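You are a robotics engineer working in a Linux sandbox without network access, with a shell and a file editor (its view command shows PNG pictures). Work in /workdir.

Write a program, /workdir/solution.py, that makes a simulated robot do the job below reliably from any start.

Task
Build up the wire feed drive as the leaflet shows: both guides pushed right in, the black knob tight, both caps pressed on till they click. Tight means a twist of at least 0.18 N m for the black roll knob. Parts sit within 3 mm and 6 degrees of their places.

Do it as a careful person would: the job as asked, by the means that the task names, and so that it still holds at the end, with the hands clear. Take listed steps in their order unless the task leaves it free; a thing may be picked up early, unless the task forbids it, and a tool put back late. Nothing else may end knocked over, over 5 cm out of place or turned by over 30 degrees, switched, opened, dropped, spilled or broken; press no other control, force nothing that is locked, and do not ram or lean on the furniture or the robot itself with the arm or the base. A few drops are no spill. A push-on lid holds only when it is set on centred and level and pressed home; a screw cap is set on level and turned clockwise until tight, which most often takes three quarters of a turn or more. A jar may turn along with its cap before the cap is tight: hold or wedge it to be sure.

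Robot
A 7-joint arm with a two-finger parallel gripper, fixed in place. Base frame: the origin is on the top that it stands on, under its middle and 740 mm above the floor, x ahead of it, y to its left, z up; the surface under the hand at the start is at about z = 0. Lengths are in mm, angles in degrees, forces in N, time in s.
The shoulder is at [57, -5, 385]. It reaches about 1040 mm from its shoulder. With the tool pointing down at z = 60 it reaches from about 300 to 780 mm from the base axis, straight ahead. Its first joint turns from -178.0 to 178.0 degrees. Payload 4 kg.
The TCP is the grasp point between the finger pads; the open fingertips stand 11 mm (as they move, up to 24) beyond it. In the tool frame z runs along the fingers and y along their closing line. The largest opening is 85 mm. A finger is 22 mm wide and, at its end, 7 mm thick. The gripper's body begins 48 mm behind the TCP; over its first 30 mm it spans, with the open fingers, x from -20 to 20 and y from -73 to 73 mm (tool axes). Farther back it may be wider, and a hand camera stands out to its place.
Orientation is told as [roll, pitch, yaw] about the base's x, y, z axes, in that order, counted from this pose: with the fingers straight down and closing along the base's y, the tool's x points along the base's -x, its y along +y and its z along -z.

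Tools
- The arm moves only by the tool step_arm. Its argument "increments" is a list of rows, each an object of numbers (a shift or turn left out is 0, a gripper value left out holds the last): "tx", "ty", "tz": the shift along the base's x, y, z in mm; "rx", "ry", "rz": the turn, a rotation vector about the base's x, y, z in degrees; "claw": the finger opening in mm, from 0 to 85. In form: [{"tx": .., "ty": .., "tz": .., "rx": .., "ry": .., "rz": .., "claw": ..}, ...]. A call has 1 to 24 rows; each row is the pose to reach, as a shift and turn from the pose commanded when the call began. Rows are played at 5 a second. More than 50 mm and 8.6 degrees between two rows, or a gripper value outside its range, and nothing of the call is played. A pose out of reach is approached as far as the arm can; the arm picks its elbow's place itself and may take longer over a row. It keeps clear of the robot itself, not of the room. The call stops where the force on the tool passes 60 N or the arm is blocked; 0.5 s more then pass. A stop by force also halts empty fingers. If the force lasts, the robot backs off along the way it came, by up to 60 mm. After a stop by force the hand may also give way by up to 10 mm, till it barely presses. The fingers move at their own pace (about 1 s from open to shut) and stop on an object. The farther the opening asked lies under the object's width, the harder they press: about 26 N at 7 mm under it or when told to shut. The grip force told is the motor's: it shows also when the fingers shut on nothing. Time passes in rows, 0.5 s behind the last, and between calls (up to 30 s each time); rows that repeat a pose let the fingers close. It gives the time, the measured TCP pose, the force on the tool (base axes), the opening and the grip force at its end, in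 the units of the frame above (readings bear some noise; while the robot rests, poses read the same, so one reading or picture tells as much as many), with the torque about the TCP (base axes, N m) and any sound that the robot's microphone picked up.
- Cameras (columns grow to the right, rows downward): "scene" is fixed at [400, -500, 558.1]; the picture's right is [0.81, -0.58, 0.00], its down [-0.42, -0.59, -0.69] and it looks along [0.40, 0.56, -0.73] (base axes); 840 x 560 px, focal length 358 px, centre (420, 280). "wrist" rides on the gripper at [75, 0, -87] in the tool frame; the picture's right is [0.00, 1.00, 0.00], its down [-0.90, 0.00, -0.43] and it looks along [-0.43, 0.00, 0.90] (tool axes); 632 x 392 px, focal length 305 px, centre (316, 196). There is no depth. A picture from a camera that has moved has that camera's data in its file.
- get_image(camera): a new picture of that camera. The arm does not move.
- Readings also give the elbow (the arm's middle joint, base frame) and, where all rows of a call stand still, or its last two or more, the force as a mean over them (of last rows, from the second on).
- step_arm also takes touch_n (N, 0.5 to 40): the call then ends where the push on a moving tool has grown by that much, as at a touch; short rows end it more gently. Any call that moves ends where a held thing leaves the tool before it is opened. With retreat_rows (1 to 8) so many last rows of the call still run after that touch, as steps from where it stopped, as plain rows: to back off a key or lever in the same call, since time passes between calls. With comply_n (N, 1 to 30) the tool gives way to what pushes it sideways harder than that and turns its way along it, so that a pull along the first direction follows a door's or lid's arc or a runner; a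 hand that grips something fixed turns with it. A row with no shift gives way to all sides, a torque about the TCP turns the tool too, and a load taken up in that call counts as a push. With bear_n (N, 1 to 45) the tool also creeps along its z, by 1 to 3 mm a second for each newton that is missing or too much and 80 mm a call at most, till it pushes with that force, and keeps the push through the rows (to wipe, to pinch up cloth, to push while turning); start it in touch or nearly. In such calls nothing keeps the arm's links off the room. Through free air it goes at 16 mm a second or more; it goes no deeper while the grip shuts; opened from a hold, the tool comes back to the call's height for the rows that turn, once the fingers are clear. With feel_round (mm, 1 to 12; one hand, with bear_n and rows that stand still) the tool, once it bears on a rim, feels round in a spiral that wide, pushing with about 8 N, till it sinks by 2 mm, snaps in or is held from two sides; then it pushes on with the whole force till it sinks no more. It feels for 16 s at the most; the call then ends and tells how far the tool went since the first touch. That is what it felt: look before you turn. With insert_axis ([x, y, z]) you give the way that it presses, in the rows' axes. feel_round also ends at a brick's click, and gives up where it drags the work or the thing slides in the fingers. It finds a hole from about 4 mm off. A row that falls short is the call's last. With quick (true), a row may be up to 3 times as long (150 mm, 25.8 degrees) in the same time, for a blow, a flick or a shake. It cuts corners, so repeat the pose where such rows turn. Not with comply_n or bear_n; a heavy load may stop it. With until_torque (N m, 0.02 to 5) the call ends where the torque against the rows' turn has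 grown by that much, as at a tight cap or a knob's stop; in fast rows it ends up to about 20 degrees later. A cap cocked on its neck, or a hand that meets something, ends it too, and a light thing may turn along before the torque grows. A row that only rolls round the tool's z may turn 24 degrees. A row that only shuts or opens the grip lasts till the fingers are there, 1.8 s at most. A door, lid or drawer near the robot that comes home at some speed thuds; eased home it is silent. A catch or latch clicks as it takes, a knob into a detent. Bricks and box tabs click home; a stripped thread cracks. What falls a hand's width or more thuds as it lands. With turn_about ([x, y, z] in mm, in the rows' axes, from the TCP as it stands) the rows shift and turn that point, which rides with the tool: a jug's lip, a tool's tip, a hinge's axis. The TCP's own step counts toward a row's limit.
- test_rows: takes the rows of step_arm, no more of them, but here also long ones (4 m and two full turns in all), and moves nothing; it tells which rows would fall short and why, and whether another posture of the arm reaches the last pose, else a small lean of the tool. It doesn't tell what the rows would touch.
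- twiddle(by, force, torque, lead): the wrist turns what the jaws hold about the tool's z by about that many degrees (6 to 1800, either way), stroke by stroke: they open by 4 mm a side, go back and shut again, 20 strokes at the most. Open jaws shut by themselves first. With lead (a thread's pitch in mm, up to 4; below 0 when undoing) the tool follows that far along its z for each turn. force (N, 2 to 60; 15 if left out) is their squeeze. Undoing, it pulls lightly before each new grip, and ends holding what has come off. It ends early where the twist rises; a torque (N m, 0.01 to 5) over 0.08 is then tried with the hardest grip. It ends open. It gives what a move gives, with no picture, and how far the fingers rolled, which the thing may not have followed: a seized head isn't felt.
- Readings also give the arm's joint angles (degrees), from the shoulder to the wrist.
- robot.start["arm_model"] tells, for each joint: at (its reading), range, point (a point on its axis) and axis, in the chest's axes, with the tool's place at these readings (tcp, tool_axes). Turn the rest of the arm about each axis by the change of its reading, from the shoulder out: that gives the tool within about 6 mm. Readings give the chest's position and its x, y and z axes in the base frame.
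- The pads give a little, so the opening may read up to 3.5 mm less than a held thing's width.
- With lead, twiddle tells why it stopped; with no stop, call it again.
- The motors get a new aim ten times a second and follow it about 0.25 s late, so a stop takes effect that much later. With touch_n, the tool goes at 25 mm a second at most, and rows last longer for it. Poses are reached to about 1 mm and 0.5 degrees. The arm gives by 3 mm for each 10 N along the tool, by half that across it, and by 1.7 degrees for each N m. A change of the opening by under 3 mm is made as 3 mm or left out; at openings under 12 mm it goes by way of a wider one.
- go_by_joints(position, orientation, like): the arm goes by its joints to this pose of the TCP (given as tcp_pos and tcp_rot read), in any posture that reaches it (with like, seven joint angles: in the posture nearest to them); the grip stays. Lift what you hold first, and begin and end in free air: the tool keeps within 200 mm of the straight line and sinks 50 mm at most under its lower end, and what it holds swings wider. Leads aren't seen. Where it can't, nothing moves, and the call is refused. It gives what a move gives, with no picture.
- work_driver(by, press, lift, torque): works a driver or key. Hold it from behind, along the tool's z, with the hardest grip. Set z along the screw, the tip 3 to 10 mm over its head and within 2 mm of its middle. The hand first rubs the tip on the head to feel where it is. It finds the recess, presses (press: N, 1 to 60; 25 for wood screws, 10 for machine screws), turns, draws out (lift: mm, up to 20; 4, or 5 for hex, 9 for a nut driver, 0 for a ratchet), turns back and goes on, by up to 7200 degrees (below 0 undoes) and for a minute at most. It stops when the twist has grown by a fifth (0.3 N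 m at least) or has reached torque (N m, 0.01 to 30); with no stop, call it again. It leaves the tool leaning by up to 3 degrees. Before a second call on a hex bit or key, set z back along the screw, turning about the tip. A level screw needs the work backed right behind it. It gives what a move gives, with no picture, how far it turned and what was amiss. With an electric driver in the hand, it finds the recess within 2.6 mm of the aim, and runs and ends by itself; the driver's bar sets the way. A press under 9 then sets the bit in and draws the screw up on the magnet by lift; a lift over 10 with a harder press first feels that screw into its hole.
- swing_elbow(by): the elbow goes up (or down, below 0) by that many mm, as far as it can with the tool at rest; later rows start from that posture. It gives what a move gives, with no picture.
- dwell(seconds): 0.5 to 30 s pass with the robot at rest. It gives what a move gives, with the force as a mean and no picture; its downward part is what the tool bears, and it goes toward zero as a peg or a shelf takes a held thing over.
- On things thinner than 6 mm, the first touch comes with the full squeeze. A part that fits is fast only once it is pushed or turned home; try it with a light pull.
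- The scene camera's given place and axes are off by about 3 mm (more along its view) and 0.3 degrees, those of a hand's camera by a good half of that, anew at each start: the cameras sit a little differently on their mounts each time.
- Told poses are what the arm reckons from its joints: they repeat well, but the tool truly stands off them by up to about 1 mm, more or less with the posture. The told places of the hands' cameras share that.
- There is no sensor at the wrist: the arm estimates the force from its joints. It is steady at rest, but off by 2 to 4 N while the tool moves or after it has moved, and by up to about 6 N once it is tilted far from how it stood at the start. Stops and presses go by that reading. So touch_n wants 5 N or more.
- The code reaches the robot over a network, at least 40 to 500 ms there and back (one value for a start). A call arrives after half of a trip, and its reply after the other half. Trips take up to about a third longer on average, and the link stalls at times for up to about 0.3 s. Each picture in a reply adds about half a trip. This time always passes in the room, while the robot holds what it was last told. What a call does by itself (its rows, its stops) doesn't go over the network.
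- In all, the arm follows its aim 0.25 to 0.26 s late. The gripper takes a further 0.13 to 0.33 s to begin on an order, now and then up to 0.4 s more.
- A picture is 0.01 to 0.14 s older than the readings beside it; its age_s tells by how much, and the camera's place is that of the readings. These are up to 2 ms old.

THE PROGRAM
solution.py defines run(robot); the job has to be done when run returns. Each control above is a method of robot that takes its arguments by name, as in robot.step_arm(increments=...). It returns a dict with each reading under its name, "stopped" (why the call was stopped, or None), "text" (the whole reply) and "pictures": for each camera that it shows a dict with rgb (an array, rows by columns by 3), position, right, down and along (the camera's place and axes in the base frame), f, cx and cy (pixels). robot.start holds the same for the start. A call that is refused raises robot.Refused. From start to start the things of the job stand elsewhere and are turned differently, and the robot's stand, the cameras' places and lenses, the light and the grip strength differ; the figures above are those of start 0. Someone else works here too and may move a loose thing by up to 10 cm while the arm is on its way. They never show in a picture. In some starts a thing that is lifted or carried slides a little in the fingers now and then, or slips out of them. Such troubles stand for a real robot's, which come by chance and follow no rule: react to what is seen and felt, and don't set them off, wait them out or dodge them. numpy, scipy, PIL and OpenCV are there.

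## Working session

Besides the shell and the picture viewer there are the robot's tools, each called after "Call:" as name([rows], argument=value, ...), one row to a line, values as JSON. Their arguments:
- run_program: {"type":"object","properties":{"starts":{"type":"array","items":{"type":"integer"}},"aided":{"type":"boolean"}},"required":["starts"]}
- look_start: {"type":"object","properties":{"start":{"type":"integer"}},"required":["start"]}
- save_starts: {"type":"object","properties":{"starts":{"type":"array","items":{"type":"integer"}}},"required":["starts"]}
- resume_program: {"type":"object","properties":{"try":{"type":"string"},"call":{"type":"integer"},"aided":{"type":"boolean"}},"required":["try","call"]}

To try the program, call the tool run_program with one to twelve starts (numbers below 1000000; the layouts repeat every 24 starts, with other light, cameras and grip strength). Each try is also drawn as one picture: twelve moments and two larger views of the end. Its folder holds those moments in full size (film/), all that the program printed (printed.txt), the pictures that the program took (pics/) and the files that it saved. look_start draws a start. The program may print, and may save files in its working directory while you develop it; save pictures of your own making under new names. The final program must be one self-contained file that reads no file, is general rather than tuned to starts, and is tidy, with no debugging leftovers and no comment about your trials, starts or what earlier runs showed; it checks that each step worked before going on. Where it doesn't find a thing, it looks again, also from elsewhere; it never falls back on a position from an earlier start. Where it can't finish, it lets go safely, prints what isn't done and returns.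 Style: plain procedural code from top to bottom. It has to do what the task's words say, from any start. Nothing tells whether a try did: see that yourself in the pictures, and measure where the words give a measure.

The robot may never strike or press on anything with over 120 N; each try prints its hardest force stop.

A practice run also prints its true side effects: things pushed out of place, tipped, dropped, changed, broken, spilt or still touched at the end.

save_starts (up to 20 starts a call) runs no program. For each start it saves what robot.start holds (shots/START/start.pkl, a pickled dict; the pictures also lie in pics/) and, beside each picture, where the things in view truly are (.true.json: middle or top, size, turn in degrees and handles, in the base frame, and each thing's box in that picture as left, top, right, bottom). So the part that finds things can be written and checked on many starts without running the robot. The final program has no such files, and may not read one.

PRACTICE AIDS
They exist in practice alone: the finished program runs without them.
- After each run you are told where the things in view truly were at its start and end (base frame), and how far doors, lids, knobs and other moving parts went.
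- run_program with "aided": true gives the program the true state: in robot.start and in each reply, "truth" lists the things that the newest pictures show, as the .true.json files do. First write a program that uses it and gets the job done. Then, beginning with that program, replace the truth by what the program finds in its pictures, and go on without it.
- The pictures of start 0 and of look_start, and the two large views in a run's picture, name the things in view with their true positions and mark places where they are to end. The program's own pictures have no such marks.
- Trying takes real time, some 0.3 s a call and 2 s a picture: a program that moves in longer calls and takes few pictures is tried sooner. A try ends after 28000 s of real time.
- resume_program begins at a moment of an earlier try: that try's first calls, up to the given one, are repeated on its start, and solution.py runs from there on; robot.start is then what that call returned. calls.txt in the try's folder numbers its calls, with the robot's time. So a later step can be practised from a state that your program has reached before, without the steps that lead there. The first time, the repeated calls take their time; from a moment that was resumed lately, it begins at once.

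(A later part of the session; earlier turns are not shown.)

```bash
cd /workdir && cat src/50_find.py
```

```text
# ---------------------------------------------------------------- finding things

TABLE = (-400, 330), (-340, 170)  # where parts can lie, in the housing's frame
SURVEY = [(-130, 40), (130, 40), (130, -130), (-170, -130), (-170, -280), (130, -280),
          (270, -40), (0, -160), (-310, -200), (-300, 50), (0, 70), (240, 110)]
# A place that two looks fit goes to the earlier, more telling one.
RANKING = ["tensioner", "pressure arm", "blue guide", "brass guide", "drive roll", "pressure roller",
           "red cap", "yellow cap", "black knob"]


def sweep_for_housing():
    """Looks over the table from high up until the housing's two labels show."""
    move(shift(z=max(0, 345 - job.tool[2, 3])) @ job.tool)
    first = bearing(job.tool[:3, 3])
    move(shift(*FIRST_AXIS, 345) @ spin(z=first) @ shift(430) @ spin(z=-first) @ DOWN)
    for radius, angles in ((430, (-45, -10, 25, 60)), (520, (-62, -28, 8, 42, 77))):
        for angle in sorted(angles, key=lambda each: abs(each - first)):
            side = 90 if job.reply["joint angles"][6] < 0 else 270
            travel(shift(*FIRST_AXIS, 345) @ spin(z=angle) @ shift(radius) @ spin(z=side) @ DOWN)
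            view = look()
            area = np.eye(4), (-200, 900), (-800, 800)
            for score, pose in candidates(view, LABELS, np.eye(4), range(0, 360, 5), area, view.hand, "plain"):
                found = fit([view], LABELS, pose, (6, 6, 0, 0, 0, 5))
                if score > 0.5 and convincing(found, 0.9):
                    return found.pose
    raise RuntimeError("the housing is nowhere to be seen")


def find_housing():
    job.housing = sweep_for_housing()
    job.leaflets = [job.housing @ shift(x, y) @ spin(x=-27) for x, y in ((535, 90), (-130, 55), (130, 55))]
    views = []
    for turns in ((180, 270, 0, 90), (135, 225, 315, 45)):
        poses = [job.housing @ shift(z=height) @ spin(z=turn) @ DOWN @ shift(-30)
                 for turn, height in zip(turns, (190, 190, 150, 150))]
        poses = sorted((pose for pose in poses if posture(pose) is not None), key=lambda pose: posture(pose)[6],
                       reverse=job.reply["joint angles"][6] > 0)
        for pose in poses:
            travel(pose)
            views.append(look())
        if calibrate(views):
            return align_frames(views)
    raise RuntimeError("the housing's labels can't be measured")


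def find_leaflet():
    """Places the leaflet by the line along which it hides the mat; without one, the wide guess stays."""
    xs, ys = np.arange(-400, 325, 4.0), np.arange(40, 160, 2.0)
    masks = [(view, fixtures(view)) for view in job.survey]
    best = 25, None
    for turn in range(-12, 13):
        frame = job.housing @ spin(z=turn)
        grid = place(frame, np.stack(np.meshgrid(xs, ys, [0]), axis=-1)[:, :, 0])
        votes = 0
        for view, hidden in masks:
            mat, other = (sample((mask & ~hidden).astype(np.float32), project(view, grid))
                          for mask in (view.colours["mat"], ~view.colours["mat"]))
            votes = votes + mat[:-2] * (other[2:] - mat[2:])
        totals = cv2.boxFilter(np.clip(votes, -1, 1), -1, (105, 1), normalize=False, borderType=cv2.BORDER_CONSTANT)
        row, column = np.unravel_index(np.argmax(totals), totals.shape)
        if totals.max() > best[0]:
            best = totals.max(), frame @ shift(xs[column], ys[row + 1] - 2) @ spin(x=-27)
    if best[1] is not None:
        job.leaflets[1:] = [best[1]]


def convincing(found, seen, edges=0.55):
    return found.seen > seen and found.edges > edges and found.colour > 0.5


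def merit(found):
    return (found.edges + found.apart) / 2 * found.colour * min(found.seen + 0.3, 1)


def is_round(name, pose):
    """Whether a part that lies like this looks the same however it is turned on the mat."""
    return SEAT_TURNS[name][1] < 360 and abs(pose[2, 2]) > 0.9


def right_way_round(views, name, pose):
    """A round part's pose, turned end for end if its bore shows where it shouldn't or doesn't where it should."""
    radius, height = BORES[name]
    twin, votes = pose @ shift(z=height) @ spin(x=180), 0
    for view, (end, sign) in product(views, ((pose, 1), (twin, -1))):
        eye = place(inv(end), view.mount[:3, 3])
        if -eye[2] > 0.25 * norm(eye):
            spots, across = outline(view, [(UNDER, lathe((radius, 0)))], end)
            pixels = project(view, place(end, spots))
            gap, clear = nearest_edges(view, pixels, across)
            votes += sign * np.mean((clear * (np.abs(gap) < 1.6) - 0.17) * shown(view.hand, pixels))
    return twin if votes < 0 else pose


def examine(views, name, pose, span):
    """Fits a part that lies about at this pose."""
    square = name == "drive roll" and is_round(name, pose)
    leeway = span, span, 0, 0, 0, 8 * (square or not is_round(name, pose))
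    on_table = place(pose, part_points(name))[:, 2].min() < 3
    found = max((fit(views, LOOKS[name], pose @ spin(z=turn), leeway, on_table=on_table)
                 for turn in (range(-45, 45, 15) if square else [0])), key=merit)
    if name in BORES and name in job.lost:
        found.pose = right_way_round(views, name, found.pose)
    return found


def sightings(views, name, rests, area=None):
    """The places at which the views show something like this part, lying in one of these ways."""
    poses = [job.housing @ RACK[name]] if name in RACK else []
    for rest in rests:
        turns = [0] if is_round(name, rest) else range(0, 360, 6)
        rough = candidates(views[0], LOOKS[name], laid(name, rest), turns, area or (job.housing, *TABLE), fixtures(views[0]))
        poses += [pose for score, pose in rough if score > 0.6 * rough[0][0]]
    fits = [examine(views, name, pose, 8) for pose in poses]
    return [found for found in fits if found.seen > 0.5 and found.edges > 0.25 and merit(found) > 0.42]


def middle_of(name, pose):
    return place(pose, LOOKS[name][0][1].mean(0))


def unclaimed(name, fits):
    """The fits of a part that no other part accounts for, the best first."""
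    return [found for found in sorted(fits, key=merit, reverse=True)
            if all(distance(place(inv(pose), [middle_of(name, found.pose) * [1, 1, 0.5]]), SOLIDS[other])[0] > 3
                   for other, pose in job.parts.items())]


def look_at(target, reach, turn=180, lean=0):
    """A view of a point, or None if the camera can't be brought there."""
    pose = view_pose(target, reach, turn, lean)
    if pose is None:
        return None
    travel(pose)
    return look()


def survey():
    """Looks the table over until the leaflet and all the parts are found."""
    seen = {name: [] for name in RANKING}
    for count, spot in enumerate(SURVEY):
        view = look_at(place(job.housing, [*spot, 0]), 330)
        if view is None:
            continue
        job.survey.append(view)
        job.parts, sure = {}, 0
        for name, fits in seen.items():
            if name == "black knob" or not any(each.seen > 0.95 and each.edges > 0.72 for each in fits):
                fits += sightings([view], name, [np.eye(4)])
            for found in unclaimed(name, fits)[:1]:
                job.parts[name] = found.pose
                sure += convincing(found, 0.7)
        if count >= 3 and sure == len(SEATS):
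            break
    find_leaflet()


def search(name):
    """Looks for a part that isn't where it was, first around that place and then everywhere."""
    set_claw(85)
    rests = [np.eye(4)] + TIPPED.get(name, [])
    spots = [(place(job.housing, [*spot, 0]), 330, 180) for spot in SURVEY]
    if name in job.lost:
        spots[:0] = [(job.lost[name] * [1, 1, 0], reach, turn) for reach, turn in ((270, 180), (310, 0))]
    for spot in spots:
        view = look_at(*spot)
        for found in unclaimed(name, sightings([view], name, rests))[:2] if view else []:
            target = middle_of(name, found.pose)
            views = [each for each in (look_at(target, 210, lean=lean) for lean in (0, 30)) if each] or [view]
            for found in unclaimed(name, sightings(views, name, rests, (shift(*target[:2]), (-70, 70), (-70, 70))))[:1]:
                job.parts[name] = found.pose
                return
    raise RuntimeError("it is nowhere to be seen")
```

```bash
cd /workdir && cat src/60_job.py; cat dev/log.py
```

```text
# ---------------------------------------------------------------- taking a part

def step_back():
    """Draws the hand up and away from whatever is near it."""
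    if job.tool[2, 3] < 150:
        move(job.aim @ shift(z=-HOVER))


def lose(name):
    job.lost[name] = job.parts.pop(name)[:3, 3]


def take(name):
    """Picks a part up from where it was last seen; False if it has to be planned anew."""
    part = job.parts[name]
    grip = choose_grip(name, part)
    if grip is None or grip.room < -4.5:
        lose(name)
        raise RuntimeError("the fingers can't get at it")
    pose = part @ grip.pose
    set_claw(grip.opening)
    travel(pose @ shift(z=-HOVER), pose)
    found = examine([look()], name, part, 7)
    if found.seen < 0.3:
        view = look_at(middle_of(name, part), 220)
        found = examine([view], name, part, 7) if view else found
        travel(pose @ shift(z=-HOVER), pose)
    if found.seen < 0.25 or found.edges < (0.3 if name in job.lost else 0.5) or merit(found) < 0.3:
        lose(name)
        return False
    job.parts[name], pose = found.pose, found.pose @ grip.pose
    if norm(turn_between(part, found.pose)) > 12 or hand_clearance(pose, grip.opening, name) < min(grip.room, 2) - 1:
        return False
    move(pose @ shift(z=-35))
    move(pose, step=4, touch_n=8)
    miss = place(inv(job.tool), pose[:3, 3])
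    if miss[2] < 2.5:
        set_claw(0)
    if miss[2] >= 2.5 or abs(job.opening - grip.width) > 2.5:
        set_claw(grip.opening)
        step_back()
        lose(name)
        return False
    job.held, job.grip, job.in_hand = name, grip, shift(miss[0], 0, miss[2]) @ inv(grip.pose)
    del job.parts[name]
    move(shift(z=35) @ job.aim, step=12)
    return True


def let_go(pose, gap):
    """Opens the fingers by a gap on each side; the part then has this pose."""
    name, job.held = job.held, None
    job.parts[name] = pose
    set_claw(job.opening + 2 * gap)
    step_back()


def set_down():
    """Leaves the held part at a free spot of the mat."""
    spot = free_spot(job.held)
    pose = spot @ inv(job.in_hand)
    travel(shift(z=30) @ pose, pose)
    move(shift(z=-5) @ pose, step=3, touch_n=6)
    let_go(spot, 7)


def fetch(name):
    """Ends with the part in the hand, held as its seat needs it."""
    for _ in range(9):
        if name not in job.parts:
            search(name)
        if take(name):
            if job.grip.tier == 0:
                return
            set_down()
    raise RuntimeError("no grip on it suits its seat")


# ---------------------------------------------------------------- fitting a part

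LEAD_IN = {"drive roll": 24, "black knob": 12, "pressure arm": 33, "red cap": 9, "pressure roller": 22,
           "yellow cap": 9, "tensioner": 19}  # the height over its seat at which a part meets its pin
STANDS_PROUD = {"black knob": 7.5, "red cap": 4.5, "yellow cap": 4.5}  # until it is screwed or pressed home
ROLLS = {"blue guide": (0, 10, 18), "brass guide": (0,)}  # leaning about the far guide's axis gains reach
ON_AXLE = ("pressure roller", "yellow cap")
HEAD, CAP = 24, 16  # the length of a guide's head and the height of a cap


def seat_of(name):
    if name in ON_AXLE:
        return job.housing @ SEATS["pressure arm"] @ spin(z=job.arm_turn) @ inv(SEATS["pressure arm"]) @ SEATS[name]
    return job.housing @ SEATS[name]


def take_bearings(view):
    """Refines the housing's pose, and the turn of its arm, as they show from where the hand now is."""
    found = fit([view], LABELS, job.housing, (1.5, 1.5, 1, 0, 0, 0))
    if convincing(found, 0.45):
        job.housing = found.pose
    if "pressure arm" in job.placed:
        seat = seat_of("pressure arm")
        found = fit([view], LOOKS["pressure arm"], seat @ spin(z=job.arm_turn), (0, 0, 0, 0, 0, 6), frame=seat)
        if found.seen > 0.4 and found.edges > 0.35:
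            job.arm_turn = heading(inv(seat) @ found.pose)


def check_grip(view):
    """Measures whether the held part has turned in the fingers or slid down between them."""
    name, tool = job.held, view.mount @ inv(job.camera)
    frame = tool @ shift(*job.in_hand[:3, 3])
    turn = {"pressure arm": 3, "drive roll": 8}.get(name, 0)
    found = fit([view], LOOKS[name], tool @ job.in_hand, (4, 0.6, 0, 0, 0, turn), frame)
    sunk = 0
    if found.edges < (0.35 if name == "black knob" else 0.45) or abs(place(inv(frame), found.pose[:3, 3])[0]) > 1.3:
        least = max(0.9 * found.edges, 0.5)
        found = fit([view], LOOKS[name], tool @ shift(z=4) @ job.in_hand, (0.4, 0.6, 6, 0, 0, turn), frame)
        sunk = place(inv(frame), found.pose[:3, 3])[2]
        if found.edges < least or sunk < 0:
            raise RuntimeError("it has shifted in the fingers")
    job.in_hand = shift(z=sunk) @ job.in_hand @ spin(z=heading(inv(tool @ job.in_hand) @ found.pose))
    view.hand |= cover(view, [place(tool @ job.in_hand, skin(solid, 4) * 1.05) for solid in SOLIDS[name]])


def reachable(frame, stances, tool, offset):
    """The first stance in a frame at which the arm can hold this tool pose, and also wait at an offset from it."""
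    for stance in stances:
        if posture(frame @ offset @ stance @ tool, frame @ stance @ tool) is not None:
            return stance
    raise RuntimeError("its seat is out of reach")


def bring(name, offset):
    """Carries the held part to an offset from its seat, looks, and gives the tool's pose at the seat."""
    turns, symmetry = SEAT_TURNS[name]
    stances = [spin(x=roll) @ spin(z=turn - job.grip.turn) for roll, turn in product(ROLLS.get(name, [0]), turns)
               if wrap(turn - job.grip.turn, symmetry) == 0]
    stance = reachable(seat_of(name), stances, inv(job.in_hand), offset)
    travel(*(seat_of(name) @ each @ stance @ inv(job.in_hand) for each in (offset, np.eye(4))))
    view = look()
    check_grip(view)
    take_bearings(view)
    return seat_of(name) @ stance @ inv(job.in_hand)


def put_on_pin(name):
    """Lowers the held part onto its pin and lets go of it once it is down."""
    lead_in, enough = LEAD_IN[name], STANDS_PROUD.get(name, 1.2)
    for attempt in range(3):
        pose = bring(name, shift(z=max(lead_in + 14, 38)))
        move(shift(z=lead_in + 10) @ pose)
        move(shift(z=lead_in + 2.5) @ pose, step=2.5, touch_n=8)
        aside = shift(*0.6 * (pose[:2, 3] - job.tool[:2, 3]))
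        move(aside @ shift(z=-2) @ pose, step=2.5, touch_n=8)
        if job.tool[2, 3] - pose[2, 3] > enough and attempt:
            move(job.aim, bear_n=11, feel_round=2.5, rest=2)
        if job.tool[2, 3] - pose[2, 3] < enough and norm(job.tool[:2, 3] - pose[:2, 3]) < 3:
            return let_go(seat_of(name), 2.5)
        move(shift(z=pose[2, 3] + lead_in + 10 - job.tool[2, 3]) @ job.aim, step=4)
    raise RuntimeError("it won't go onto its pin")


def put_in_bore(name):
    """Slides the held guide into its bore as far as the grip allows and lets go of it."""
    for _ in range(2):
        pose = bring(name, shift(-42, 0, 35))
        way = seat_of(name)[:3, 0]
        move(shift(*-42 * way) @ shift(z=12) @ pose)
        move(shift(*-42 * way) @ pose, step=3, touch_n=8)
        aside = 0.6 * (pose[:3, 3] - 42 * way - job.tool[:3, 3])
        move(shift(*aside - 24 * way) @ pose, step=2.5, touch_n=7)
        left = (pose[:3, 3] - job.tool[:3, 3]) @ way
        if left < 33.5 and left - press(way, 24, left) < 20:
            return let_go(seat_of(name), 2)
        move(shift(*-45 * way) @ pose, step=5)
    raise RuntimeError("it won't go into its bore")


def sighted(name, view):
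    """Fits a part that should be at its seat; tells how far it stands proud, or None if it doesn't show."""
    seat = seat_of(name) @ spin(z=job.arm_turn * (name == "pressure arm"))
    if name in RACK:
        found, axis = fit([view], LOOKS[name], seat @ shift(-10), (14, 0.7, 0, 0, 0, 0)), [-1, 0, 0]
    else:
        leeway = 0.5, 0.5, 7, 0, 0, 0 if SEAT_TURNS[name][1] == 15 else 4
        found, axis = fit([view], LOOKS[name], seat @ shift(z=4), leeway, frame=seat), [0, 0, 1]
    edges, colour = (0.3, 0.65) if name in RACK else (0.34, 0.75) if name == "black knob" else (0.55, 0.75)
    if found.seen > 0.3 and found.edges > edges and found.colour > colour:
        return place(inv(seat), found.pose[:3, 3]) @ axis
    return None


def inspect(name):
    """Looks a part over at its seat, if need be from several sides, and tells how far it stands proud."""
    for lean in (None, 25, 0):
        view = look() if lean is None else look_at(seat_of(name)[:3, 3], 180, lean=lean)
        if view:
            take_bearings(view)
            proud = sighted(name, view)
            if proud is not None:
                return proud
    job.placed.remove(name)
    lose(name)
    raise RuntimeError("it isn't at its seat")


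def approach(frame, turns, tip, opening, offset, rolls=(0,)):
    """Brings the empty hand to an offset from the pose that has its fingertips at a point of a frame; gives that pose."""
    tool = shift(z=fingertip(opening)) @ DOWN
    stances = [spin(x=roll) @ shift(*tip) @ spin(z=turn) for roll, turn in product(rolls, turns)]
    pose = reachable(frame, stances, tool, offset) @ tool
    set_claw(opening)
    travel(frame @ offset @ pose, frame @ pose)
    return frame @ pose


def push_guide(name, proud):
    """Pushes a guide right in with the shut fingers against its head."""
    way, behind = seat_of(name)[:3, 0], max(proud, 0) + 7
    pose = approach(seat_of(name), (180, 0), (-HEAD - 11, 0, -5), 0, shift(-behind, 0, 40), ROLLS[name])
    move(shift(*-behind * way) @ pose, step=5, touch_n=8)
    move(shift(*2 * way) @ pose, step=2.5, touch_n=6)
    for force in (24, 45):
        left = (pose[:3, 3] - job.tool[:3, 3]) @ way
        left -= press(way, force, left + 2.5)
        if left < 0.8:
            break
    move(shift(*-5 * way) @ job.aim)
    step_back()
    if left > 1.5:
        raise RuntimeError("it won't go right in")


def press_cap(name, proud):
    """Presses on a cap with the shut fingers till it clicks."""
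    pose = approach(seat_of(name), (90, 270, 0, 180), (0, 0, CAP), 0, shift(z=proud + 12))
    move(shift(z=-2) @ pose, step=2.5, touch_n=6)
    press(np.array([0, 0, -1.0]), 52, job.tool[2, 3] - pose[2, 3] + 2.5)
    step_back()
    if not job.clicked:
        raise RuntimeError("it didn't click")


def tighten_knob():
    """Turns the knob clockwise until it has twice withstood a twist well above the one asked for."""
    firm = 0
    for _ in range(8):
        pose = approach(seat_of("black knob"), (90, 0, 180), (0, 0, 13.5), 40, shift(z=35))
        move(pose, step=3, touch_n=8)
        reply = note(job.robot.twiddle(by=1800, torque=0.4, lead=1.0))
        job.aim = job.tool
        step_back()
        if "nothing" in str(reply["stopped"]):
            raise RuntimeError("the fingers didn't close on it")
        stalled = abs(reply["fingers rolled"]) < 80 * reply["strokes"]
        firm += stalled or "twist" in str(reply["stopped"]) or "too hard" in str(reply["stopped"])
        if firm == 2:
            return
    raise RuntimeError("it doesn't get tight")


def straighten_arm():
    """Closes the fingers on the arm's fork where that belongs, which swings the arm into line."""
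    for _ in range(3):
        if -0.8 < job.arm_turn < 0.45:
            return
        opening = min(28 + 4.5 * abs(job.arm_turn), 60)
        pose = approach(seat_of("pressure arm") @ spin(z=-0.15), (180, 0), (127, 0, 31), opening, shift(z=45))
        move(pose, step=4, touch_n=8)
        set_claw(0)
        set_claw(opening)
        step_back()
        take_bearings(look())


def mount(name):
    """One step of the leaflet: the part is fetched, put in its place, made fast and looked over."""
    if name not in job.placed:
        if "pressure arm" in job.placed and name != "red cap":
            straighten_arm()
        fetch(name)
        job.clicked = False
        if name in RACK:
            put_in_bore(name)
        else:
            put_on_pin(name)
        job.placed.append(name)
    proud = inspect(name)
    if name in RACK:
        push_guide(name, proud)
    elif name == "black knob":
        tighten_knob()
    elif name in STANDS_PROUD:
        press_cap(name, proud)
    if name in RACK or name in STANDS_PROUD:
        proud = inspect(name)
    if proud > 3.5:
        raise RuntimeError("it stands proud of its seat")


def carry_out(name):
    """Does one step of the leaflet, beginning it anew after a mishap; tells whether it is done."""
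    job.clicked = False
    for _ in range(7):
        try:
            if job.held:
                step_back()
                set_down()
                lose(name)
            mount(name)
            return True
        except RuntimeError as trouble:
            print(f"{name}: {trouble}")
    return False


def clear_hand():
    """Puts down whatever is still held and lifts the open hand clear."""
    try:
        if job.held:
            set_down()
    except RuntimeError:
        if job.held:
            move(shift(z=-job.tool[2, 3]) @ job.aim, step=10, touch_n=6)
            let_go(job.tool @ job.in_hand, 7)
    move(shift(z=max(240 - job.tool[2, 3], 0)) @ job.aim)
    set_claw(85)


def run(robot):
    job.robot, job.arm_model, job.chest = robot, robot.start["arm_model"], robot.start["chest position"]
    job.housing, job.leaflets, job.survey, job.parts, job.lost, job.placed = None, [], [], {}, {}, []
    job.held, job.clicked, job.arm_turn = None, False, 0.0
    job.offset, job.correction, job.mat = np.eye(4), np.eye(4), np.array([4.8, 4.97, 4.65])
    note(robot.start)
    job.aim = job.tool
    job.camera = inv(job.tool) @ camera_pose(robot.start["pictures"]["wrist"])
    left = list(SEATS)
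    try:
        find_housing()
        survey()
        for name in SEATS:
            if carry_out(name):
                left.remove(name)
            elif name not in job.placed:
                break
    except RuntimeError as trouble:
        print(f"Stopped: {trouble}")
    clear_hand()
    print(f"Not done: {', '.join(left)}." if left else "The wire feed drive is built up.")


# ---- dev logging
import pickle, time, os
np.set_printoptions(suppress=True, linewidth=200)
SHORT={'square-bored drive roll':'drive roll','pressure arm':'pressure arm','pressure roller':'pressure roller','blue inlet guide':'blue guide','brass outlet guide':'brass guide','orange-knobbed tensioner':'tensioner','black roll knob':'black knob','red pivot cap':'red cap','yellow axle cap':'yellow cap'}
_L=open('log.txt','w'); _N=[0]; _T={}; _W={}
def log(*a):
    _L.write(' '.join(str(x) for x in a)+'\n'); _L.flush()
_print=print
def print(*a): _print(*a); log('!!!!',*a)
def _loc(p): return place(inv(job.housing),p).round(1).tolist() if job.housing is not None else np.round(p,1).tolist()
def _state():
    r=job.reply
    return f"t{r['clock']} H{_loc(job.tool[:3,3])} F{r['force']} w{r['grip_width']} {r.get('heard') or ''} {str(r.get('stopped') or '').replace('the force on the tool changed by as much as was asked','TOUCH')[:70]}"
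def _harvest(r):
    for t in r.get('truth') or []:
        if t['name'] in SHORT: _T[SHORT[t['name']]]=t
    return r
def _true(n):
    t=_T.get(n)
    return '' if t is None else f"TRUE {_loc(np.array(t['centre'],float))} tool{place(inv(job.tool),t['centre']).round(1).tolist()} yaw{wrap(t['yaw']-heading(job.housing)):.0f} tilt{t['tilt']}"
def look():
    _T.clear(); r=_harvest(job.robot.get_image(camera="wrist")); pic=r['pictures']['wrist']; _N[0]+=1
    pickle.dump(dict(pic=pic,truth=r.get('truth'),tool=job.tool,opening=job.opening,housing=job.housing,parts=dict(job.parts),held=job.held,in_hand=getattr(job,'in_hand',None),correction=job.correction,offset=job.offset,camera=job.camera,placed=list(job.placed),arm_turn=job.arm_turn,leaflets=job.leaflets),open('p%03d.pkl'%_N[0],'wb'))
    log('  look p%03d'%_N[0],_state())
    for n in list(_W):
        if n in _T: log('  DROPPED',n,'from',_W.pop(n),_true(n))
    v=study(pic,job.tool,job.opening); v.n=_N[0]; return v
_note=note
def note(r):
    n=job.held
    if 'strokes' in r: log('    twiddle',r['fingers rolled'],r['strokes'],r['moment'],str(r['stopped'])[:80])
    try: return _note(r)
    except RuntimeError:
        _W[n]=_loc(job.lost[n]); raise
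_move=move
def move(pose,claw=None,step=40,rest=1,**o):
    try: return _move(pose,claw,step,rest,**o)
    finally:
        if o or step<10 or job.reply.get('stopped'): log('    move',o,'to',_loc(pose[:3,3]),_state())
def _fs(f): return f"seen{f.seen:.2f} edges{f.edges:.2f} col{f.colour:.2f} ap{f.apart:.2f}"
def _wrap(fn,show=None):
    def w(*a,**k):
        t=time.process_time(); r=fn(*a,**k)
        if show: show(r,*a,**k)
        return r
    return w
def _enter(fn):
    def w(*a,**k):
        log(fn.__name__.upper(),*[x if isinstance(x,str) else round(x,1) for x in a if isinstance(x,(str,float))],'t%.0f cpu%.0f'%(job.reply['clock'],time.process_time())); return fn(*a,**k)
    return w
for _f in 'find_housing survey search take set_down put_on_pin put_in_bore push_guide press_cap tighten_knob straighten_arm mount'.split(): globals()[_f]=_enter(globals()[_f])
calibrate=_wrap(calibrate,lambda r,v:log('  cal',r,job.correction[:3,3].round(2),job.housing[:2,3].round(2),round(heading(job.housing),2)))
align_frames=_wrap(align_frames,lambda r,v:log('  offset',job.offset[:3,3].round(2),job.camera[:3,3].round(2)))
find_leaflet=_wrap(find_leaflet,lambda r:log('  leaflets',[(_loc(l[:3,3]),round(heading(inv(job.housing)@l))) for l in job.leaflets[1:]],'parts',{n:_loc(p[:3,3])[:2] for n,p in job.parts.items()}))
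choose_grip=_wrap(choose_grip,lambda g,n,p,tiers=None:None if tiers else log('  grip',None if g is None else f"tier={g.tier} turn{g.turn} w{g.width} tilt{slant(p@g.pose@DOWN):.0f} room{g.room:.1f} open{g.opening}",'at',_loc(p[:3,3]),'slant%.0f'%slant(p)))
examine=_wrap(examine,lambda f,v,n,p,span:log('  examine',n,_fs(f),'moved',(inv(p)@f.pose)[:2,3].round(1),'%.0f'%heading(inv(p)@f.pose),_true(n)) if span==7 else None)
def _sg(r,v,n,rests,area=None):
    if len(rests)>1 or n in job.lost: log('  sightings',n,len(v),[(_loc(f.pose[:3,3]),round(slant(f.pose)),_fs(f)) for f in sorted(r,key=merit,reverse=True)[:3]],_true(n))
sightings=_wrap(sightings,_sg)
_F=[None]
sighted=_wrap(sighted,lambda r,n,v:log('  SIGHTED',n,_fs(_F[0]),'proud %.1f'%(99 if r is None else r),'yaw %.1f'%heading(inv(seat_of(n))@_F[0].pose),_true(n)))
_fit=fit
def fit(views,shapes,pose,leeway,frame=None,on_table=False):
    f=_F[0]=_fit(views,shapes,pose,leeway,frame,on_table)
    import sys; who=sys._getframe(1).f_code.co_name
    if who=='check_grip':
        E=inv(frame)@f.pose@inv(pose)@frame; log('  INHAND',job.held,_fs(f),E[:3,3].round(2),turn_between(np.eye(4),E).round(1),_true(job.held))
    if who=='take_bearings':
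        E=inv(pose)@f.pose; log('  bearings',len(shapes),_fs(f),E[:3,3].round(2),'turn %.2f'%(heading(E)+(job.arm_turn if len(shapes)>2 else 0)))
    return f
_swing=swing
def swing(joints,pose,halvings=2):
    q0=np.round(job.reply['joint angles']).astype(int).tolist()
    try: return _swing(joints,pose,halvings)
    except RuntimeError:
        log('    swing FAILED from',q0,'to',joints.round().astype(int).tolist(),_loc(pose[:3,3]),'at',np.round(job.reply['joint angles']).astype(int).tolist(),turn_between(job.tool,pose).round(1),_state()); raise
    finally:
        if job.held: log('    swing',np.round(job.reply['joint angles']).astype(int).tolist(),_state())
_mount=mount; _S=[0]
def _save():
    _S[0]+=1; d=dict(vars(job)); d.pop('robot'); d['reply']={k:v for k,v in d['reply'].items() if k not in ('pictures','truth')}
    d['survey']=[SimpleNamespace(mount=v.mount,focus=v.focus,middle=v.middle,hand=v.hand,colours={'mat':v.colours['mat']}) for v in job.survey]
    import zlib; open('state%02d.z'%_S[0],'wb').write(zlib.compress(pickle.dumps(d))); log('STATE',_S[0],'t',job.reply['clock'])
def mount(name):
    _save(); _mount(name)
_run=run
def run(robot):
    try: _run(robot)
    finally: log('END t%.0f cpu%.0f'%(job.reply['clock'],time.process_time()))
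```

Call:
run_program(starts=[32,46,47,35,45], aided=true)

```text
start 32: the program ran to its end; ended at 1820 s after 448 calls; force stops 0; side effects: none; picture: runs/026_start32/film.png
truly, at the start (base frame, mm): square-bored drive roll middle [187.0, 606.0, 6.0], turned 92.0 degrees; pressure arm middle [59.0, 402.0, 20.0], turned 9.0 degrees; pressure roller middle [350.0, 287.0, 6.0], turned -144.0 degrees; blue inlet guide middle [305.0, 213.0, 18.0], turned -180.0 degrees; brass outlet guide middle [245.0, 217.0, 18.0], turned 0.0 degrees; orange-knobbed tensioner middle [304.0, 599.0, 10.0], turned 51.0 degrees; black roll knob middle [144.0, 473.0, 12.0], turned -63.0 degrees; red pivot cap middle [360.0, 396.0, 8.0], turned -150.0 degrees; yellow axle cap middle [136.0, 291.0, 8.0], turned -122.0 degrees; feed drive leaflet middle [501.0, 405.0, 133.0], turned -89.0 degrees
truly, at the end (base frame, mm): square-bored drive roll middle [274.0, 420.0, 78.0], turned 90.0 degrees; pressure arm middle [59.0, 402.0, 20.0], turned 9.0 degrees; pressure roller middle [350.0, 287.0, 6.0], turned -144.0 degrees; blue inlet guide middle [305.0, 213.0, 18.0], turned -180.0 degrees; brass outlet guide middle [245.0, 217.0, 18.0], turned 0.0 degrees; orange-knobbed tensioner middle [304.0, 599.0, 10.0], turned 51.0 degrees; black roll knob middle [215.0, 472.0, 15.0], turned 113.0 degrees; red pivot cap middle [360.0, 396.0, 8.0], turned -150.0 degrees; yellow axle cap middle [136.0, 291.0, 8.0], turned -122.0 degrees; feed drive leaflet middle [501.0, 405.0, 133.0], turned -89.0 degrees; red tray middle [250.0, 30.0, 12.0], turned -90.0 degrees; cream swirl ring middle [155.0, -10.0, 8.0], turned -90.0 degrees; torch leaflet middle [494.0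, -120.0, 133.0], turned -90.0 degrees; copper torch nozzle middle [155.0, -75.0, 13.0], turned -90.0 degrees
drive roll: it slipped out of the fingers
black knob: it slipped out of the fingers
black knob: it is nowhere to be seen
black knob: it is nowhere to be seen
black knob: it is nowhere to be seen
black knob: it is nowhere to be seen
black knob: it is nowhere to be seen
black knob: it is nowhere to be seen
Not done: black knob, blue guide, brass guide, pressure arm, red cap, pressure roller, yellow cap, tensioner.

start 46: the program ran to its end; ended at 917 s after 366 calls; force stops 0; side effects: none; picture: runs/026_start46/film.png
truly, at the start (base frame, mm): square-bored drive roll middle [518.0, -84.0, 6.0], turned -88.0 degrees; pressure arm middle [513.0, 362.0, 20.0], turned -99.0 degrees; pressure roller middle [675.0, 239.0, 6.0], turned -46.0 degrees; blue inlet guide middle [437.0, -65.0, 18.0], turned 135.0 degrees; brass outlet guide middle [397.0, -20.0, 18.0], turned -45.0 degrees; orange-knobbed tensioner middle [725.0, 309.0, 10.0], turned 1.0 degrees; black roll knob middle [595.0, 210.0, 12.0], turned 28.0 degrees; red pivot cap middle [523.0, 141.0, 8.0], turned -59.0 degrees; yellow axle cap middle [435.0, 208.0, 8.0], turned -110.0 degrees; feed drive leaflet middle [738.0, -73.0, 133.0], turned -135.0 degrees; light switch rocker middle [874.0, -96.0, 453.0], turned to 7.0 degrees (shut -7.0, open 7.0); red tray middle [269.0, -156.0, 12.0], turned -135.0 degrees; torch leaflet middle [335.0, -434.0, 133.0], turned -135.0 degrees
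truly, at the end (base frame, mm): square-bored drive roll middle [562.0, 103.0, 78.0], turned 135.0 degrees; pressure arm middle [588.0, 65.0, 82.0], turned -135.0 degrees; pressure roller middle [588.0, 77.0, 78.0], turned 0.0 degrees; blue inlet guide middle [609.0, 121.0, 78.0], turned -127.0 degrees; brass outlet guide middle [544.0, 56.0, 78.0], turned -43.0 degrees; orange-knobbed tensioner middle [541.0, 22.0, 94.0], turned -135.0 degrees; black roll knob middle [562.0, 103.0, 96.0], turned 37.0 degrees; red pivot cap middle [638.0, 105.0, 95.0], turned -27.0 degrees; yellow axle cap middle [588.0, 77.0, 93.0], turned -120.0 degrees; feed drive leaflet middle [738.0, -73.0, 133.0], turned -135.0 degrees; red tray middle [269.0, -156.0, 12.0], turned -135.0 degrees; light switch rocker middle [874.0, -96.0, 453.0], turned to 7.0 degrees (shut -7.0, open 7.0); cream swirl ring middle [173.0, -117.0, 8.0], turned -135.0 degrees
truly, parts that move: light switch rocker turns from -7 (shut) to 7 (open) degrees: 7 at the start, 7 to 7 on the way, 7 at the end
drive roll: it slipped out of the fingers
The wire feed drive is built up.

start 47: the program ran to its end; ended at 1007 s after 397 calls; force stops 0; side effects: none; picture: runs/026_start47/film.png
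truly, at the start (base frame, mm): square-bored drive roll middle [445.0, 145.0, 6.0], turned -124.0 degrees; pressure arm middle [638.0, 250.0, 20.0], turned -180.0 degrees; pressure roller middle [364.0, 114.0, 6.0], turned 48.0 degrees; blue inlet guide middle [366.0, -65.0, 18.0], turned 135.0 degrees; brass outlet guide middle [327.0, -20.0, 18.0], turned -45.0 degrees; orange-knobbed tensioner middle [468.0, 343.0, 10.0], turned -9.0 degrees; black roll knob middle [504.0, 188.0, 12.0], turned 95.0 degrees; red pivot cap middle [394.0, 202.0, 8.0], turned -146.0 degrees; yellow axle cap middle [384.0, 21.0, 8.0], turned -65.0 degrees; feed drive leaflet middle [660.0, -42.0, 133.0], turned -138.0 degrees; light switch rocker middle [803.0, -96.0, 453.0], turned to 7.0 degrees (shut -7.0, open 7.0)
truly, at the end (base frame, mm): square-bored drive roll middle [491.0, 103.0, 78.0], turned 135.0 degrees; pressure arm middle [516.0, 66.0, 82.0], turned -135.0 degrees; pressure roller middle [516.0, 78.0, 78.0], turned -102.0 degrees; blue inlet guide middle [538.0, 121.0, 78.0], turned -88.0 degrees; brass outlet guide middle [473.0, 56.0, 78.0], turned -40.0 degrees; orange-knobbed tensioner middle [469.0, 22.0, 94.0], turned -135.0 degrees; black roll knob middle [491.0, 103.0, 96.0], turned -60.0 degrees; red pivot cap middle [567.0, 105.0, 95.0], turned -146.0 degrees; yellow axle cap middle [516.0, 78.0, 93.0], turned 55.0 degrees; feed drive leaflet middle [660.0, -42.0, 133.0], turned -138.0 degrees; red tray middle [198.0, -156.0, 12.0], turned -135.0 degrees; light switch rocker middle [803.0, -96.0, 453.0], turned to 7.0 degrees (shut -7.0, open 7.0)
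truly, parts that move: light switch rocker turns from -7 (shut) to 7 (open) degrees: 7 at the start, 7 to 7 on the way, 7 at the end
black knob: it slipped out of the fingers
tensioner: it slipped out of the fingers
The wire feed drive is built up.

start 35: the program ran to its end; ended at 863 s after 292 calls; force stops 0; side effects: none; picture: runs/026_start35/film.png
truly, at the start (base frame, mm): square-bored drive roll middle [169.0, 672.0, 6.0], turned -5.0 degrees; pressure arm middle [214.0, 408.0, 20.0], turned -168.0 degrees; pressure roller middle [343.0, 564.0, 6.0], turned 143.0 degrees; blue inlet guide middle [355.0, 163.0, 18.0], turned -180.0 degrees; brass outlet guide middle [295.0, 167.0, 18.0], turned 0.0 degrees; orange-knobbed tensioner middle [65.0, 503.0, 10.0], turned 175.0 degrees; black roll knob middle [124.0, 314.0, 12.0], turned 104.0 degrees; red pivot cap middle [224.0, 261.0, 8.0], turned -29.0 degrees; yellow axle cap middle [193.0, 302.0, 8.0], turned -166.0 degrees; feed drive leaflet middle [517.0, 356.0, 133.0], turned -99.0 degrees; red tray middle [300.0, -20.0, 12.0], turned -90.0 degrees
truly, at the end (base frame, mm): square-bored drive roll middle [324.0, 370.0, 78.0], turned 180.0 degrees; pressure arm middle [370.0, 362.0, 82.0], turned -90.0 degrees; pressure roller middle [361.0, 370.0, 78.0], turned 142.0 degrees; blue inlet guide middle [345.0, 416.0, 78.0], turned -88.0 degrees; brass outlet guide middle [345.0, 324.0, 78.0], turned -180.0 degrees; orange-knobbed tensioner middle [366.0, 298.0, 94.0], turned -90.0 degrees; black roll knob middle [324.0, 370.0, 96.0], turned 148.0 degrees; red pivot cap middle [377.0, 425.0, 95.0], turned -29.0 degrees; yellow axle cap middle [361.0, 370.0, 93.0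], turned 180.0 degrees; feed drive leaflet middle [517.0, 356.0, 133.0], turned -99.0 degrees; red tray middle [300.0, -20.0, 12.0], turned -90.0 degrees; cream swirl ring middle [205.0, -60.0, 8.0], turned -90.0 degrees
The wire feed drive is built up.

start 45: the program ran to its end; ended at 790 s after 307 calls; force stops 0; side effects: none; picture: runs/026_start45/film.png
truly, at the start (base frame, mm): square-bored drive roll middle [316.0, 757.0, 6.0], turned -104.0 degrees; pressure arm middle [248.0, 593.0, 20.0], turned -84.0 degrees; pressure roller middle [184.0, 651.0, 6.0], turned 166.0 degrees; blue inlet guide middle [355.0, 363.0, 18.0], turned -180.0 degrees; brass outlet guide middle [295.0, 367.0, 18.0], turned 0.0 degrees; orange-knobbed tensioner middle [158.0, 761.0, 10.0], turned -126.0 degrees; black roll knob middle [230.0, 452.0, 12.0], turned 127.0 degrees; red pivot cap middle [150.0, 532.0, 8.0], turned -12.0 degrees; yellow axle cap middle [208.0, 355.0, 8.0], turned 73.0 degrees; torch leaflet middle [544.0, 30.0, 133.0], turned -90.0 degrees; red tray middle [300.0, 180.0, 12.0], turned -90.0 degrees; feed drive leaflet middle [514.0, 537.0, 133.0], turned -86.0 degrees; cream swirl ring middle [205.0, 140.0, 8.0], turned -90.0 degrees; copper torch nozzle middle [205.0, 75.0, 13.0], turned -90.0 degrees; new electrode middle [300.0, -84.0, 24.0], turned -90.0 degrees
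truly, at the end (base frame, mm): square-bored drive roll middle [325.0, 570.0, 78.0], turned -90.0 degrees; pressure arm middle [369.0, 562.0, 82.0], turned -90.0 degrees; pressure roller middle [361.0, 570.0, 78.0], turned 151.0 degrees; blue inlet guide middle [345.0, 616.0, 78.0], turned -172.0 degrees; brass outlet guide middle [345.0, 524.0, 78.0], turned 45.0 degrees; orange-knobbed tensioner middle [366.0, 498.0, 94.0], turned -90.0 degrees; black roll knob middle [324.0, 570.0, 96.0], turned -130.0 degrees; red pivot cap middle [377.0, 625.0, 95.0], turned -12.0 degrees; yellow axle cap middle [361.0, 570.0, 93.0], turned 73.0 degrees; feed drive leaflet middle [514.0, 537.0, 133.0], turned -86.0 degrees; red tray middle [300.0, 180.0, 12.0], turned -90.0 degrees; light switch rocker middle [686.0, 650.0, 453.0], turned to 7.0 degrees (shut -7.0, open 7.0); cream swirl ring middle [205.0, 140.0, 8.0], turned -90.0 degrees
truly, parts that move: light switch rocker turns from -7 (shut) to 7 (open) degrees: 7 at the start, 7 to 7 on the way, 7 at the end
The wire feed drive is built up.
```

```bash
cd /workdir && grep -n -v "^    swing \[" runs/026_start32/log.txt | sed -n 1,90p | cut -c1-260
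```

```text
1:FIND_HOUSING t0 cpu0
2:  look p001 t4.3 H[274.9, 372.4, 344.8] F[-0.4, 0.1, 0.9] w85.0  
3:  look p002 t7.2 H[-0.3, 30.0, 150.1] F[-0.4, 1.6, 2.1] w85.0  
4:  look p003 t12.7 H[30.4, 0.2, 149.7] F[0.0, 0.3, 1.7] w85.0  
5:  look p004 t18.4 H[-0.3, -30.2, 189.4] F[-0.4, 1.7, 1.9] w85.0  
6:  look p005 t23.8 H[-30.1, -0.4, 189.9] F[-1.0, -0.3, 1.5] w85.0  
7:  cal True [ 0.21 -0.53 -1.07] [295.03 418.92] -90.1
8:  offset [-0.07  0.95  0.  ] [ 75.1    0.09 -87.58]
9:SURVEY t24 cpu2
10:  look p006 t27.8 H[-130.2, 10.5, 218.2] F[-0.5, 0.5, 0.5] w85.0  
11:  look p007 t33.6 H[130.3, 10.0, 219.2] F[-1.1, 0.9, 1.6] w85.0  
12:  look p008 t38.6 H[130.6, -160.1, 218.6] F[0.5, 1.6, 1.0] w85.0  
13:  look p009 t43.2 H[-169.5, -160.0, 218.5] F[-2.1, 0.8, 0.8] w85.0  
14:  look p010 t46.2 H[-170.2, -310.4, 218.5] F[0.1, 0.7, 0.3] w85.0  
15:  look p011 t62.1 H[129.9, -250.4, 218.2] F[0.7, 0.2, 2.7] w85.0  
16:  look p012 t66.0 H[270.4, -10.4, 218.2] F[-0.3, 0.5, 1.3] w85.0  
17:  look p013 t83.3 H[0.6, -190.1, 218.7] F[-0.1, 0.1, 0.8] w85.0  
18:  leaflets [([14.1, 108.3, 0.0], 1)] parts {'tensioner': [-145.7, 50.3], 'pressure arm': [20.7, -299.0], 'blue guide': [201.0, 10.5], 'brass guide': [208.8, -49.1], 'drive roll': [-186.3, -108.1], 'pressure roller': [133.0, 55.7], 'red cap': [24.0, 65.5], '
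19:STATE 1 t 83.3
20:MOUNT drive roll t83 cpu14
21:TAKE drive roll t83 cpu14
22:  grip tier=0 turn210 w40 tilt0 room25.5 open54 at [-186.3, -108.1, -0.0] slant0
23:  look p014 t90.8 H[-185.8, -107.8, 78.5] F[-0.3, -1.4, 1.5] w54.2  
24:  examine drive roll seen1.00 edges0.79 col0.93 ap1.00 moved [-0.  -0.3] -2 TRUE [-185.9, -108.3, 6.0] tool[-0.4, 0.2, 72.5] yaw-178 tilt0
25:    move {'touch_n': 8} to [-186.3, -108.4, 23.8] t95.5 H[-186.2, -108.0, 23.8] F[-0.4, 0.4, 3.1] w54.2  
26:PUT_ON_PIN drive roll t99 cpu16
28:    swing FAILED from [75, 59, 0, 78, 0, 43, 45] to [75, 52, 0, 77, 0, 51, 45] [-135.8, -84.7, 133.8] at [75, 52, 1, 77, -1, 51, 46] [-0.2  0.1  0.2] t110.7 H[-136.9, -84.8, 134.9] F[0.1, -0.6, 1.3] w0.0  the held thing left the tool; the commanded pose is 
29:!!!! drive roll: it slipped out of the fingers
30:STATE 2 t 110.7
31:MOUNT drive roll t111 cpu17
32:SEARCH drive roll t111 cpu17
33:  look p015 t122.5 H[-137.0, -114.4, 158.3] F[0.5, 0.5, 0.8] w85.0  
34:  DROPPED drive roll from [-136.7, -84.6, 111.1] TRUE [-159.0, -72.2, 6.0] tool[-27.5, -22.3, 155.6] yaw12 tilt0
35:  sightings drive roll 1 [([-158.5, -71.7, 0.0], 0, 'seen1.00 edges0.85 col0.96 ap1.00')] TRUE [-159.0, -72.2, 6.0] tool[-27.5, -22.3, 155.6] yaw12 tilt0
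36:  look p016 t125.6 H[-158.4, -101.5, 104.4] F[-0.7, 0.6, 0.6] w85.0  
37:  look p017 t133.3 H[-180.1, -57.5, 105.9] F[-0.3, -0.3, 0.0] w85.0  
38:  sightings drive roll 2 [([-158.5, -71.8, 0.0], 0, 'seen1.00 edges0.81 col0.93 ap1.00')] TRUE [-159.0, -72.2, 6.0] tool[-15.2, -0.5, 102.0] yaw12 tilt0
39:TAKE drive roll t133 cpu21
40:  grip tier=0 turn255 w40 tilt0 room18.2 open54 at [-158.5, -71.8, 0.0] slant0
41:  look p018 t140.4 H[-158.6, -72.4, 79.4] F[-0.6, 0.1, 1.0] w54.2  
42:  examine drive roll seen1.00 edges0.72 col0.91 ap1.00 moved [0.1 0. ] 1 TRUE [-159.0, -72.2, 6.0] tool[0.5, 0.2, 73.4] yaw12 tilt0
43:    move {'touch_n': 8} to [-158.6, -71.7, 23.8] t145.2 H[-158.7, -71.5, 23.8] F[-1.4, 0.4, 2.5] w54.2  
44:PUT_ON_PIN drive roll t148 cpu23
48:  look p019 t161.5 H[0.7, -20.5, 134.1] F[0.5, -0.9, 0.5] w40.2  
49:  INHAND drive roll seen0.83 edges0.79 col1.00 ap0.08 [-0.25 -0.09 -0.  ] [-0.   0.   0.8] TRUE [-0.1, -21.0, 116.0] tool[-0.6, 0.7, 18.1] yaw179 tilt0
50:  bearings 2 seen0.67 edges0.96 col1.00 ap1.00 [-0.08 -0.11  0.47] turn 0.00
51:    move {'touch_n': 8} to [0.1, -20.5, 122.3] t164.4 H[-0.0, -21.1, 122.3] F[-1.0, 0.3, 1.3] w40.2  
52:    move {'touch_n': 8} to [0.2, -20.2, 93.8] t167.6 H[-0.0, -20.4, 95.6] F[-1.3, -0.4, 5.7] w40.2  
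53:  look p020 t170.6 H[0.1, -20.2, 148.8] F[-0.5, -1.0, 1.3] w45.2  
54:  bearings 2 seen1.00 edges0.93 col1.00 ap1.00 [ 0.12  0.18 -0.48] turn 0.00
55:  SIGHTED drive roll seen1.00 edges0.79 col1.00 ap0.00 proud 1.3 yaw 1.2 TRUE [-0.1, -21.0, 78.0] tool[0.3, 0.7, 71.3] yaw-180 tilt0
56:STATE 3 t 170.6
57:MOUNT black knob t171 cpu24
58:TAKE black knob t171 cpu24
59:  grip tier=0 turn210 w30 tilt0 room13.1 open44 at [-52.5, -151.0, 0.0] slant0
60:  look p021 t176.1 H[-52.6, -150.9, 88.2] F[-0.7, 0.5, 2.2] w45.2  
61:  examine black knob seen1.00 edges0.63 col0.71 ap1.00 moved [ 0.1 -0.3] 0 TRUE [-52.9, -151.1, 12.0] tool[-0.2, -0.1, 76.2] yaw27 tilt0
62:    move {'touch_n': 8} to [-52.4, -151.4, 33.3] t179.9 H[-52.2, -151.3, 32.9] F[-0.1, 0.3, 1.9] w45.2  
63:PUT_ON_PIN black knob t183 cpu25
64:    swing FAILED from [81, 51, 2, 100, -4, 29, -137] to [72, 50, 0, 102, 0, 28, 108] [-28.0, -90.3, 68.3] at [72, 50, -1, 102, 2, 28, 61] [-0.1 -0.1 43.9] t193.2 H[-33.0, -100.6, 68.2] F[0.1, 0.0, 1.7] w0.0  the held thing left the tool; the commanded pose 
65:!!!! black knob: it slipped out of the fingers
66:STATE 4 t 193.2
67:MOUNT black knob t193 cpu26
68:SEARCH black knob t193 cpu26
69:  look p022 t207.9 H[-32.6, -129.9, 158.7] F[-0.8, 0.4, 1.1] w85.0  
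70:  DROPPED black knob from [-32.9, -100.4, 35.3] TRUE [-52.0, -80.1, 15.0] tool[-17.1, -20.3, 151.0] yaw-157 tilt62
71:  sightings black knob 1 [([3.5, -243.7, 14.7], 90, 'seen0.85 edges0.56 col0.79 ap0.75'), ([15.8, -237.9, 0.0], 0, 'seen0.86 edges0.35 col0.80 ap0.79'), ([16.2, -239.5, 0.0], 0, 'seen0.81 edges0.35 col0.79 ap0.80')] TRUE [-52.0, -80.1, 15.0] tool[-17.1, -20
72:  look p023 t223.5 H[-32.9, -70.2, 198.3] F[-0.5, 0.7, 1.6] w85.0  
73:  sightings black knob 1 [([16.6, -240.0, 0.0], 0, 'seen1.00 edges0.40 col0.78 ap0.78')] TRUE [-52.0, -80.1, 15.0] tool[-69.4, 18.5, 170.0] yaw-157 tilt62
74:  look p024 t236.9 H[-129.3, 10.2, 218.7] F[-0.7, 0.5, 1.2] w85.0  
75:  sightings black knob 1 [([-51.3, -80.8, 24.0], 180, 'seen0.84 edges0.69 col0.61 ap0.95'), ([-53.7, -77.2, 24.0], 180, 'seen0.67 edges0.70 col0.59 ap0.94'), ([-65.2, -84.1, 14.7], 90, 'seen0.84 edges0.59 col0.57 ap0.94')] TRUE [-52.0, -80.1, 15.0] tool[-16
76:  look p025 t240.9 H[-51.1, -110.7, 109.4] F[-0.4, 1.2, 1.1] w85.0  
77:  look p026 t245.7 H[-99.7, -95.1, 100.7] F[-1.4, -1.2, 0.8] w85.0  
78:  sightings black knob 2 [] TRUE [-52.0, -80.1, 15.0] tool[-13.9, 2.0, 98.2] yaw-157 tilt62
79:  look p027 t251.3 H[-53.9, -106.6, 109.5] F[-0.9, 1.3, 0.2] w85.0  
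80:  look p028 t255.2 H[-101.3, -91.2, 100.4] F[-1.3, -0.7, 0.9] w85.0  
81:  sightings black knob 2 [] TRUE [-52.0, -80.1, 15.0] tool[-17.8, 3.3, 97.6] yaw-157 tilt62
82:  look p029 t260.4 H[130.7, 10.1, 218.8] F[-0.5, 0.7, 0.9] w85.0  
83:  sightings black knob 1 [([213.4, 112.1, 14.7], 90, 'seen1.00 edges0.45 col0.92 ap0.60'), ([223.6, 121.7, 14.7], 90, 'seen1.00 edges0.39 col0.90 ap0.60')] TRUE [-52.0, -80.1, 15.0] tool[-170.8, -182.4, 143.6] yaw-157 tilt62
84:  look p030 t265.2 H[214.8, 95.6, 113.2] F[-0.2, -0.5, 2.0] w85.0  
85:  look p031 t280.5 H[213.8, 68.9, 100.7] F[-0.8, 1.0, 1.0] w85.0  
86:  sightings black knob 2 [] TRUE [-52.0, -80.1, 15.0] tool[-307.4, -46.4, -60.1] yaw-157 tilt62
87:  look p032 t296.6 H[209.9, 93.7, 113.0] F[-0.4, 0.4, 1.5] w85.0  
88:  look p033 t311.9 H[210.0, 67.0, 100.8] F[0.2, -0.1, 0.3] w85.0  
89:  sightings black knob 2 [] TRUE [-52.0, -80.1, 15.0] tool[-304.0, -46.1, -55.9] yaw-157 tilt62
90:  look p034 t328.4 H[129.6, -159.8, 218.8] F[-0.4, -0.7, 0.9] w85.0  
91:  sightings black knob 1 [] TRUE [-52.0, -80.1, 15.0] tool[-16.6, -182.0, 217.9] yaw-157 tilt62
92:  look p035 t332.8 H[-169.5, -160.4, 218.0] F[-0.5, -0.3, -0.1] w85.0  
93:  sightings black knob 1 [] TRUE [-52.0, -80.1, 15.0] tool[-15.7, 117.0, 218.0] yaw-157 tilt62
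94:  look p036 t335.6 H[-169.3, -310.5, 218.1] F[0.4, 0.9, 1.6] w85.0  
```

```bash
cd /workdir && python pk.py 2 1.3 /tmp/a.png runs/026_start32/p022.pkl runs/026_start32/p025.pkl runs/026_start32/p026.pkl runs/026_start32/p028.pkl; cat mk.sh pk.py; ls dev
```

```text
#!/bin/bash
# usage: mk.sh devfile...  -> runs offline
cat src/[1-9]*.py dev/aid.py dev/ds.py "$@" > t_$$.py && OMP_NUM_THREADS=1 OPENBLAS_NUM_THREADS=1 python t_$$.py; rm t_$$.py
import sys,pickle,numpy as np
from PIL import Image
def load(f): return pickle.load(open(f,'rb'))
if __name__=='__main__':
    cols=int(sys.argv[1]);sc=float(sys.argv[2]);out=sys.argv[3]
    ims=[Image.fromarray(load(f)['pic']['rgb']) for f in sys.argv[4:]]
    ims=[i.resize((int(i.width*sc),int(i.height*sc)),Image.LANCZOS) for i in ims]
    w,h=ims[0].size
    M=Image.new('RGB',(w*cols,h*((len(ims)+cols-1)//cols)))
    for k,i in enumerate(ims): M.paste(i,((k%cols)*w,(k//cols)*h))
    M.save(out)
aid.py
cal.py
ds.py
e1.py
e2.py
e3.py
e4.py
e5.py
fake.py
g1.py
lib0.py
log.py
mkresume.py
plan_test.py
stats.py
t1.py
t10.py
t11.py
t12.py
t13.py
t14.py
t15.py
t16.py
t17.py
t18.py
t19.py
t2.py
t20.py
t21.py
t3.py
t4.py
t5.py
t6.py
t7.py
t8.py
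t9.py
x1.py
x2.py
x3.py
x4.py
x5.py
```

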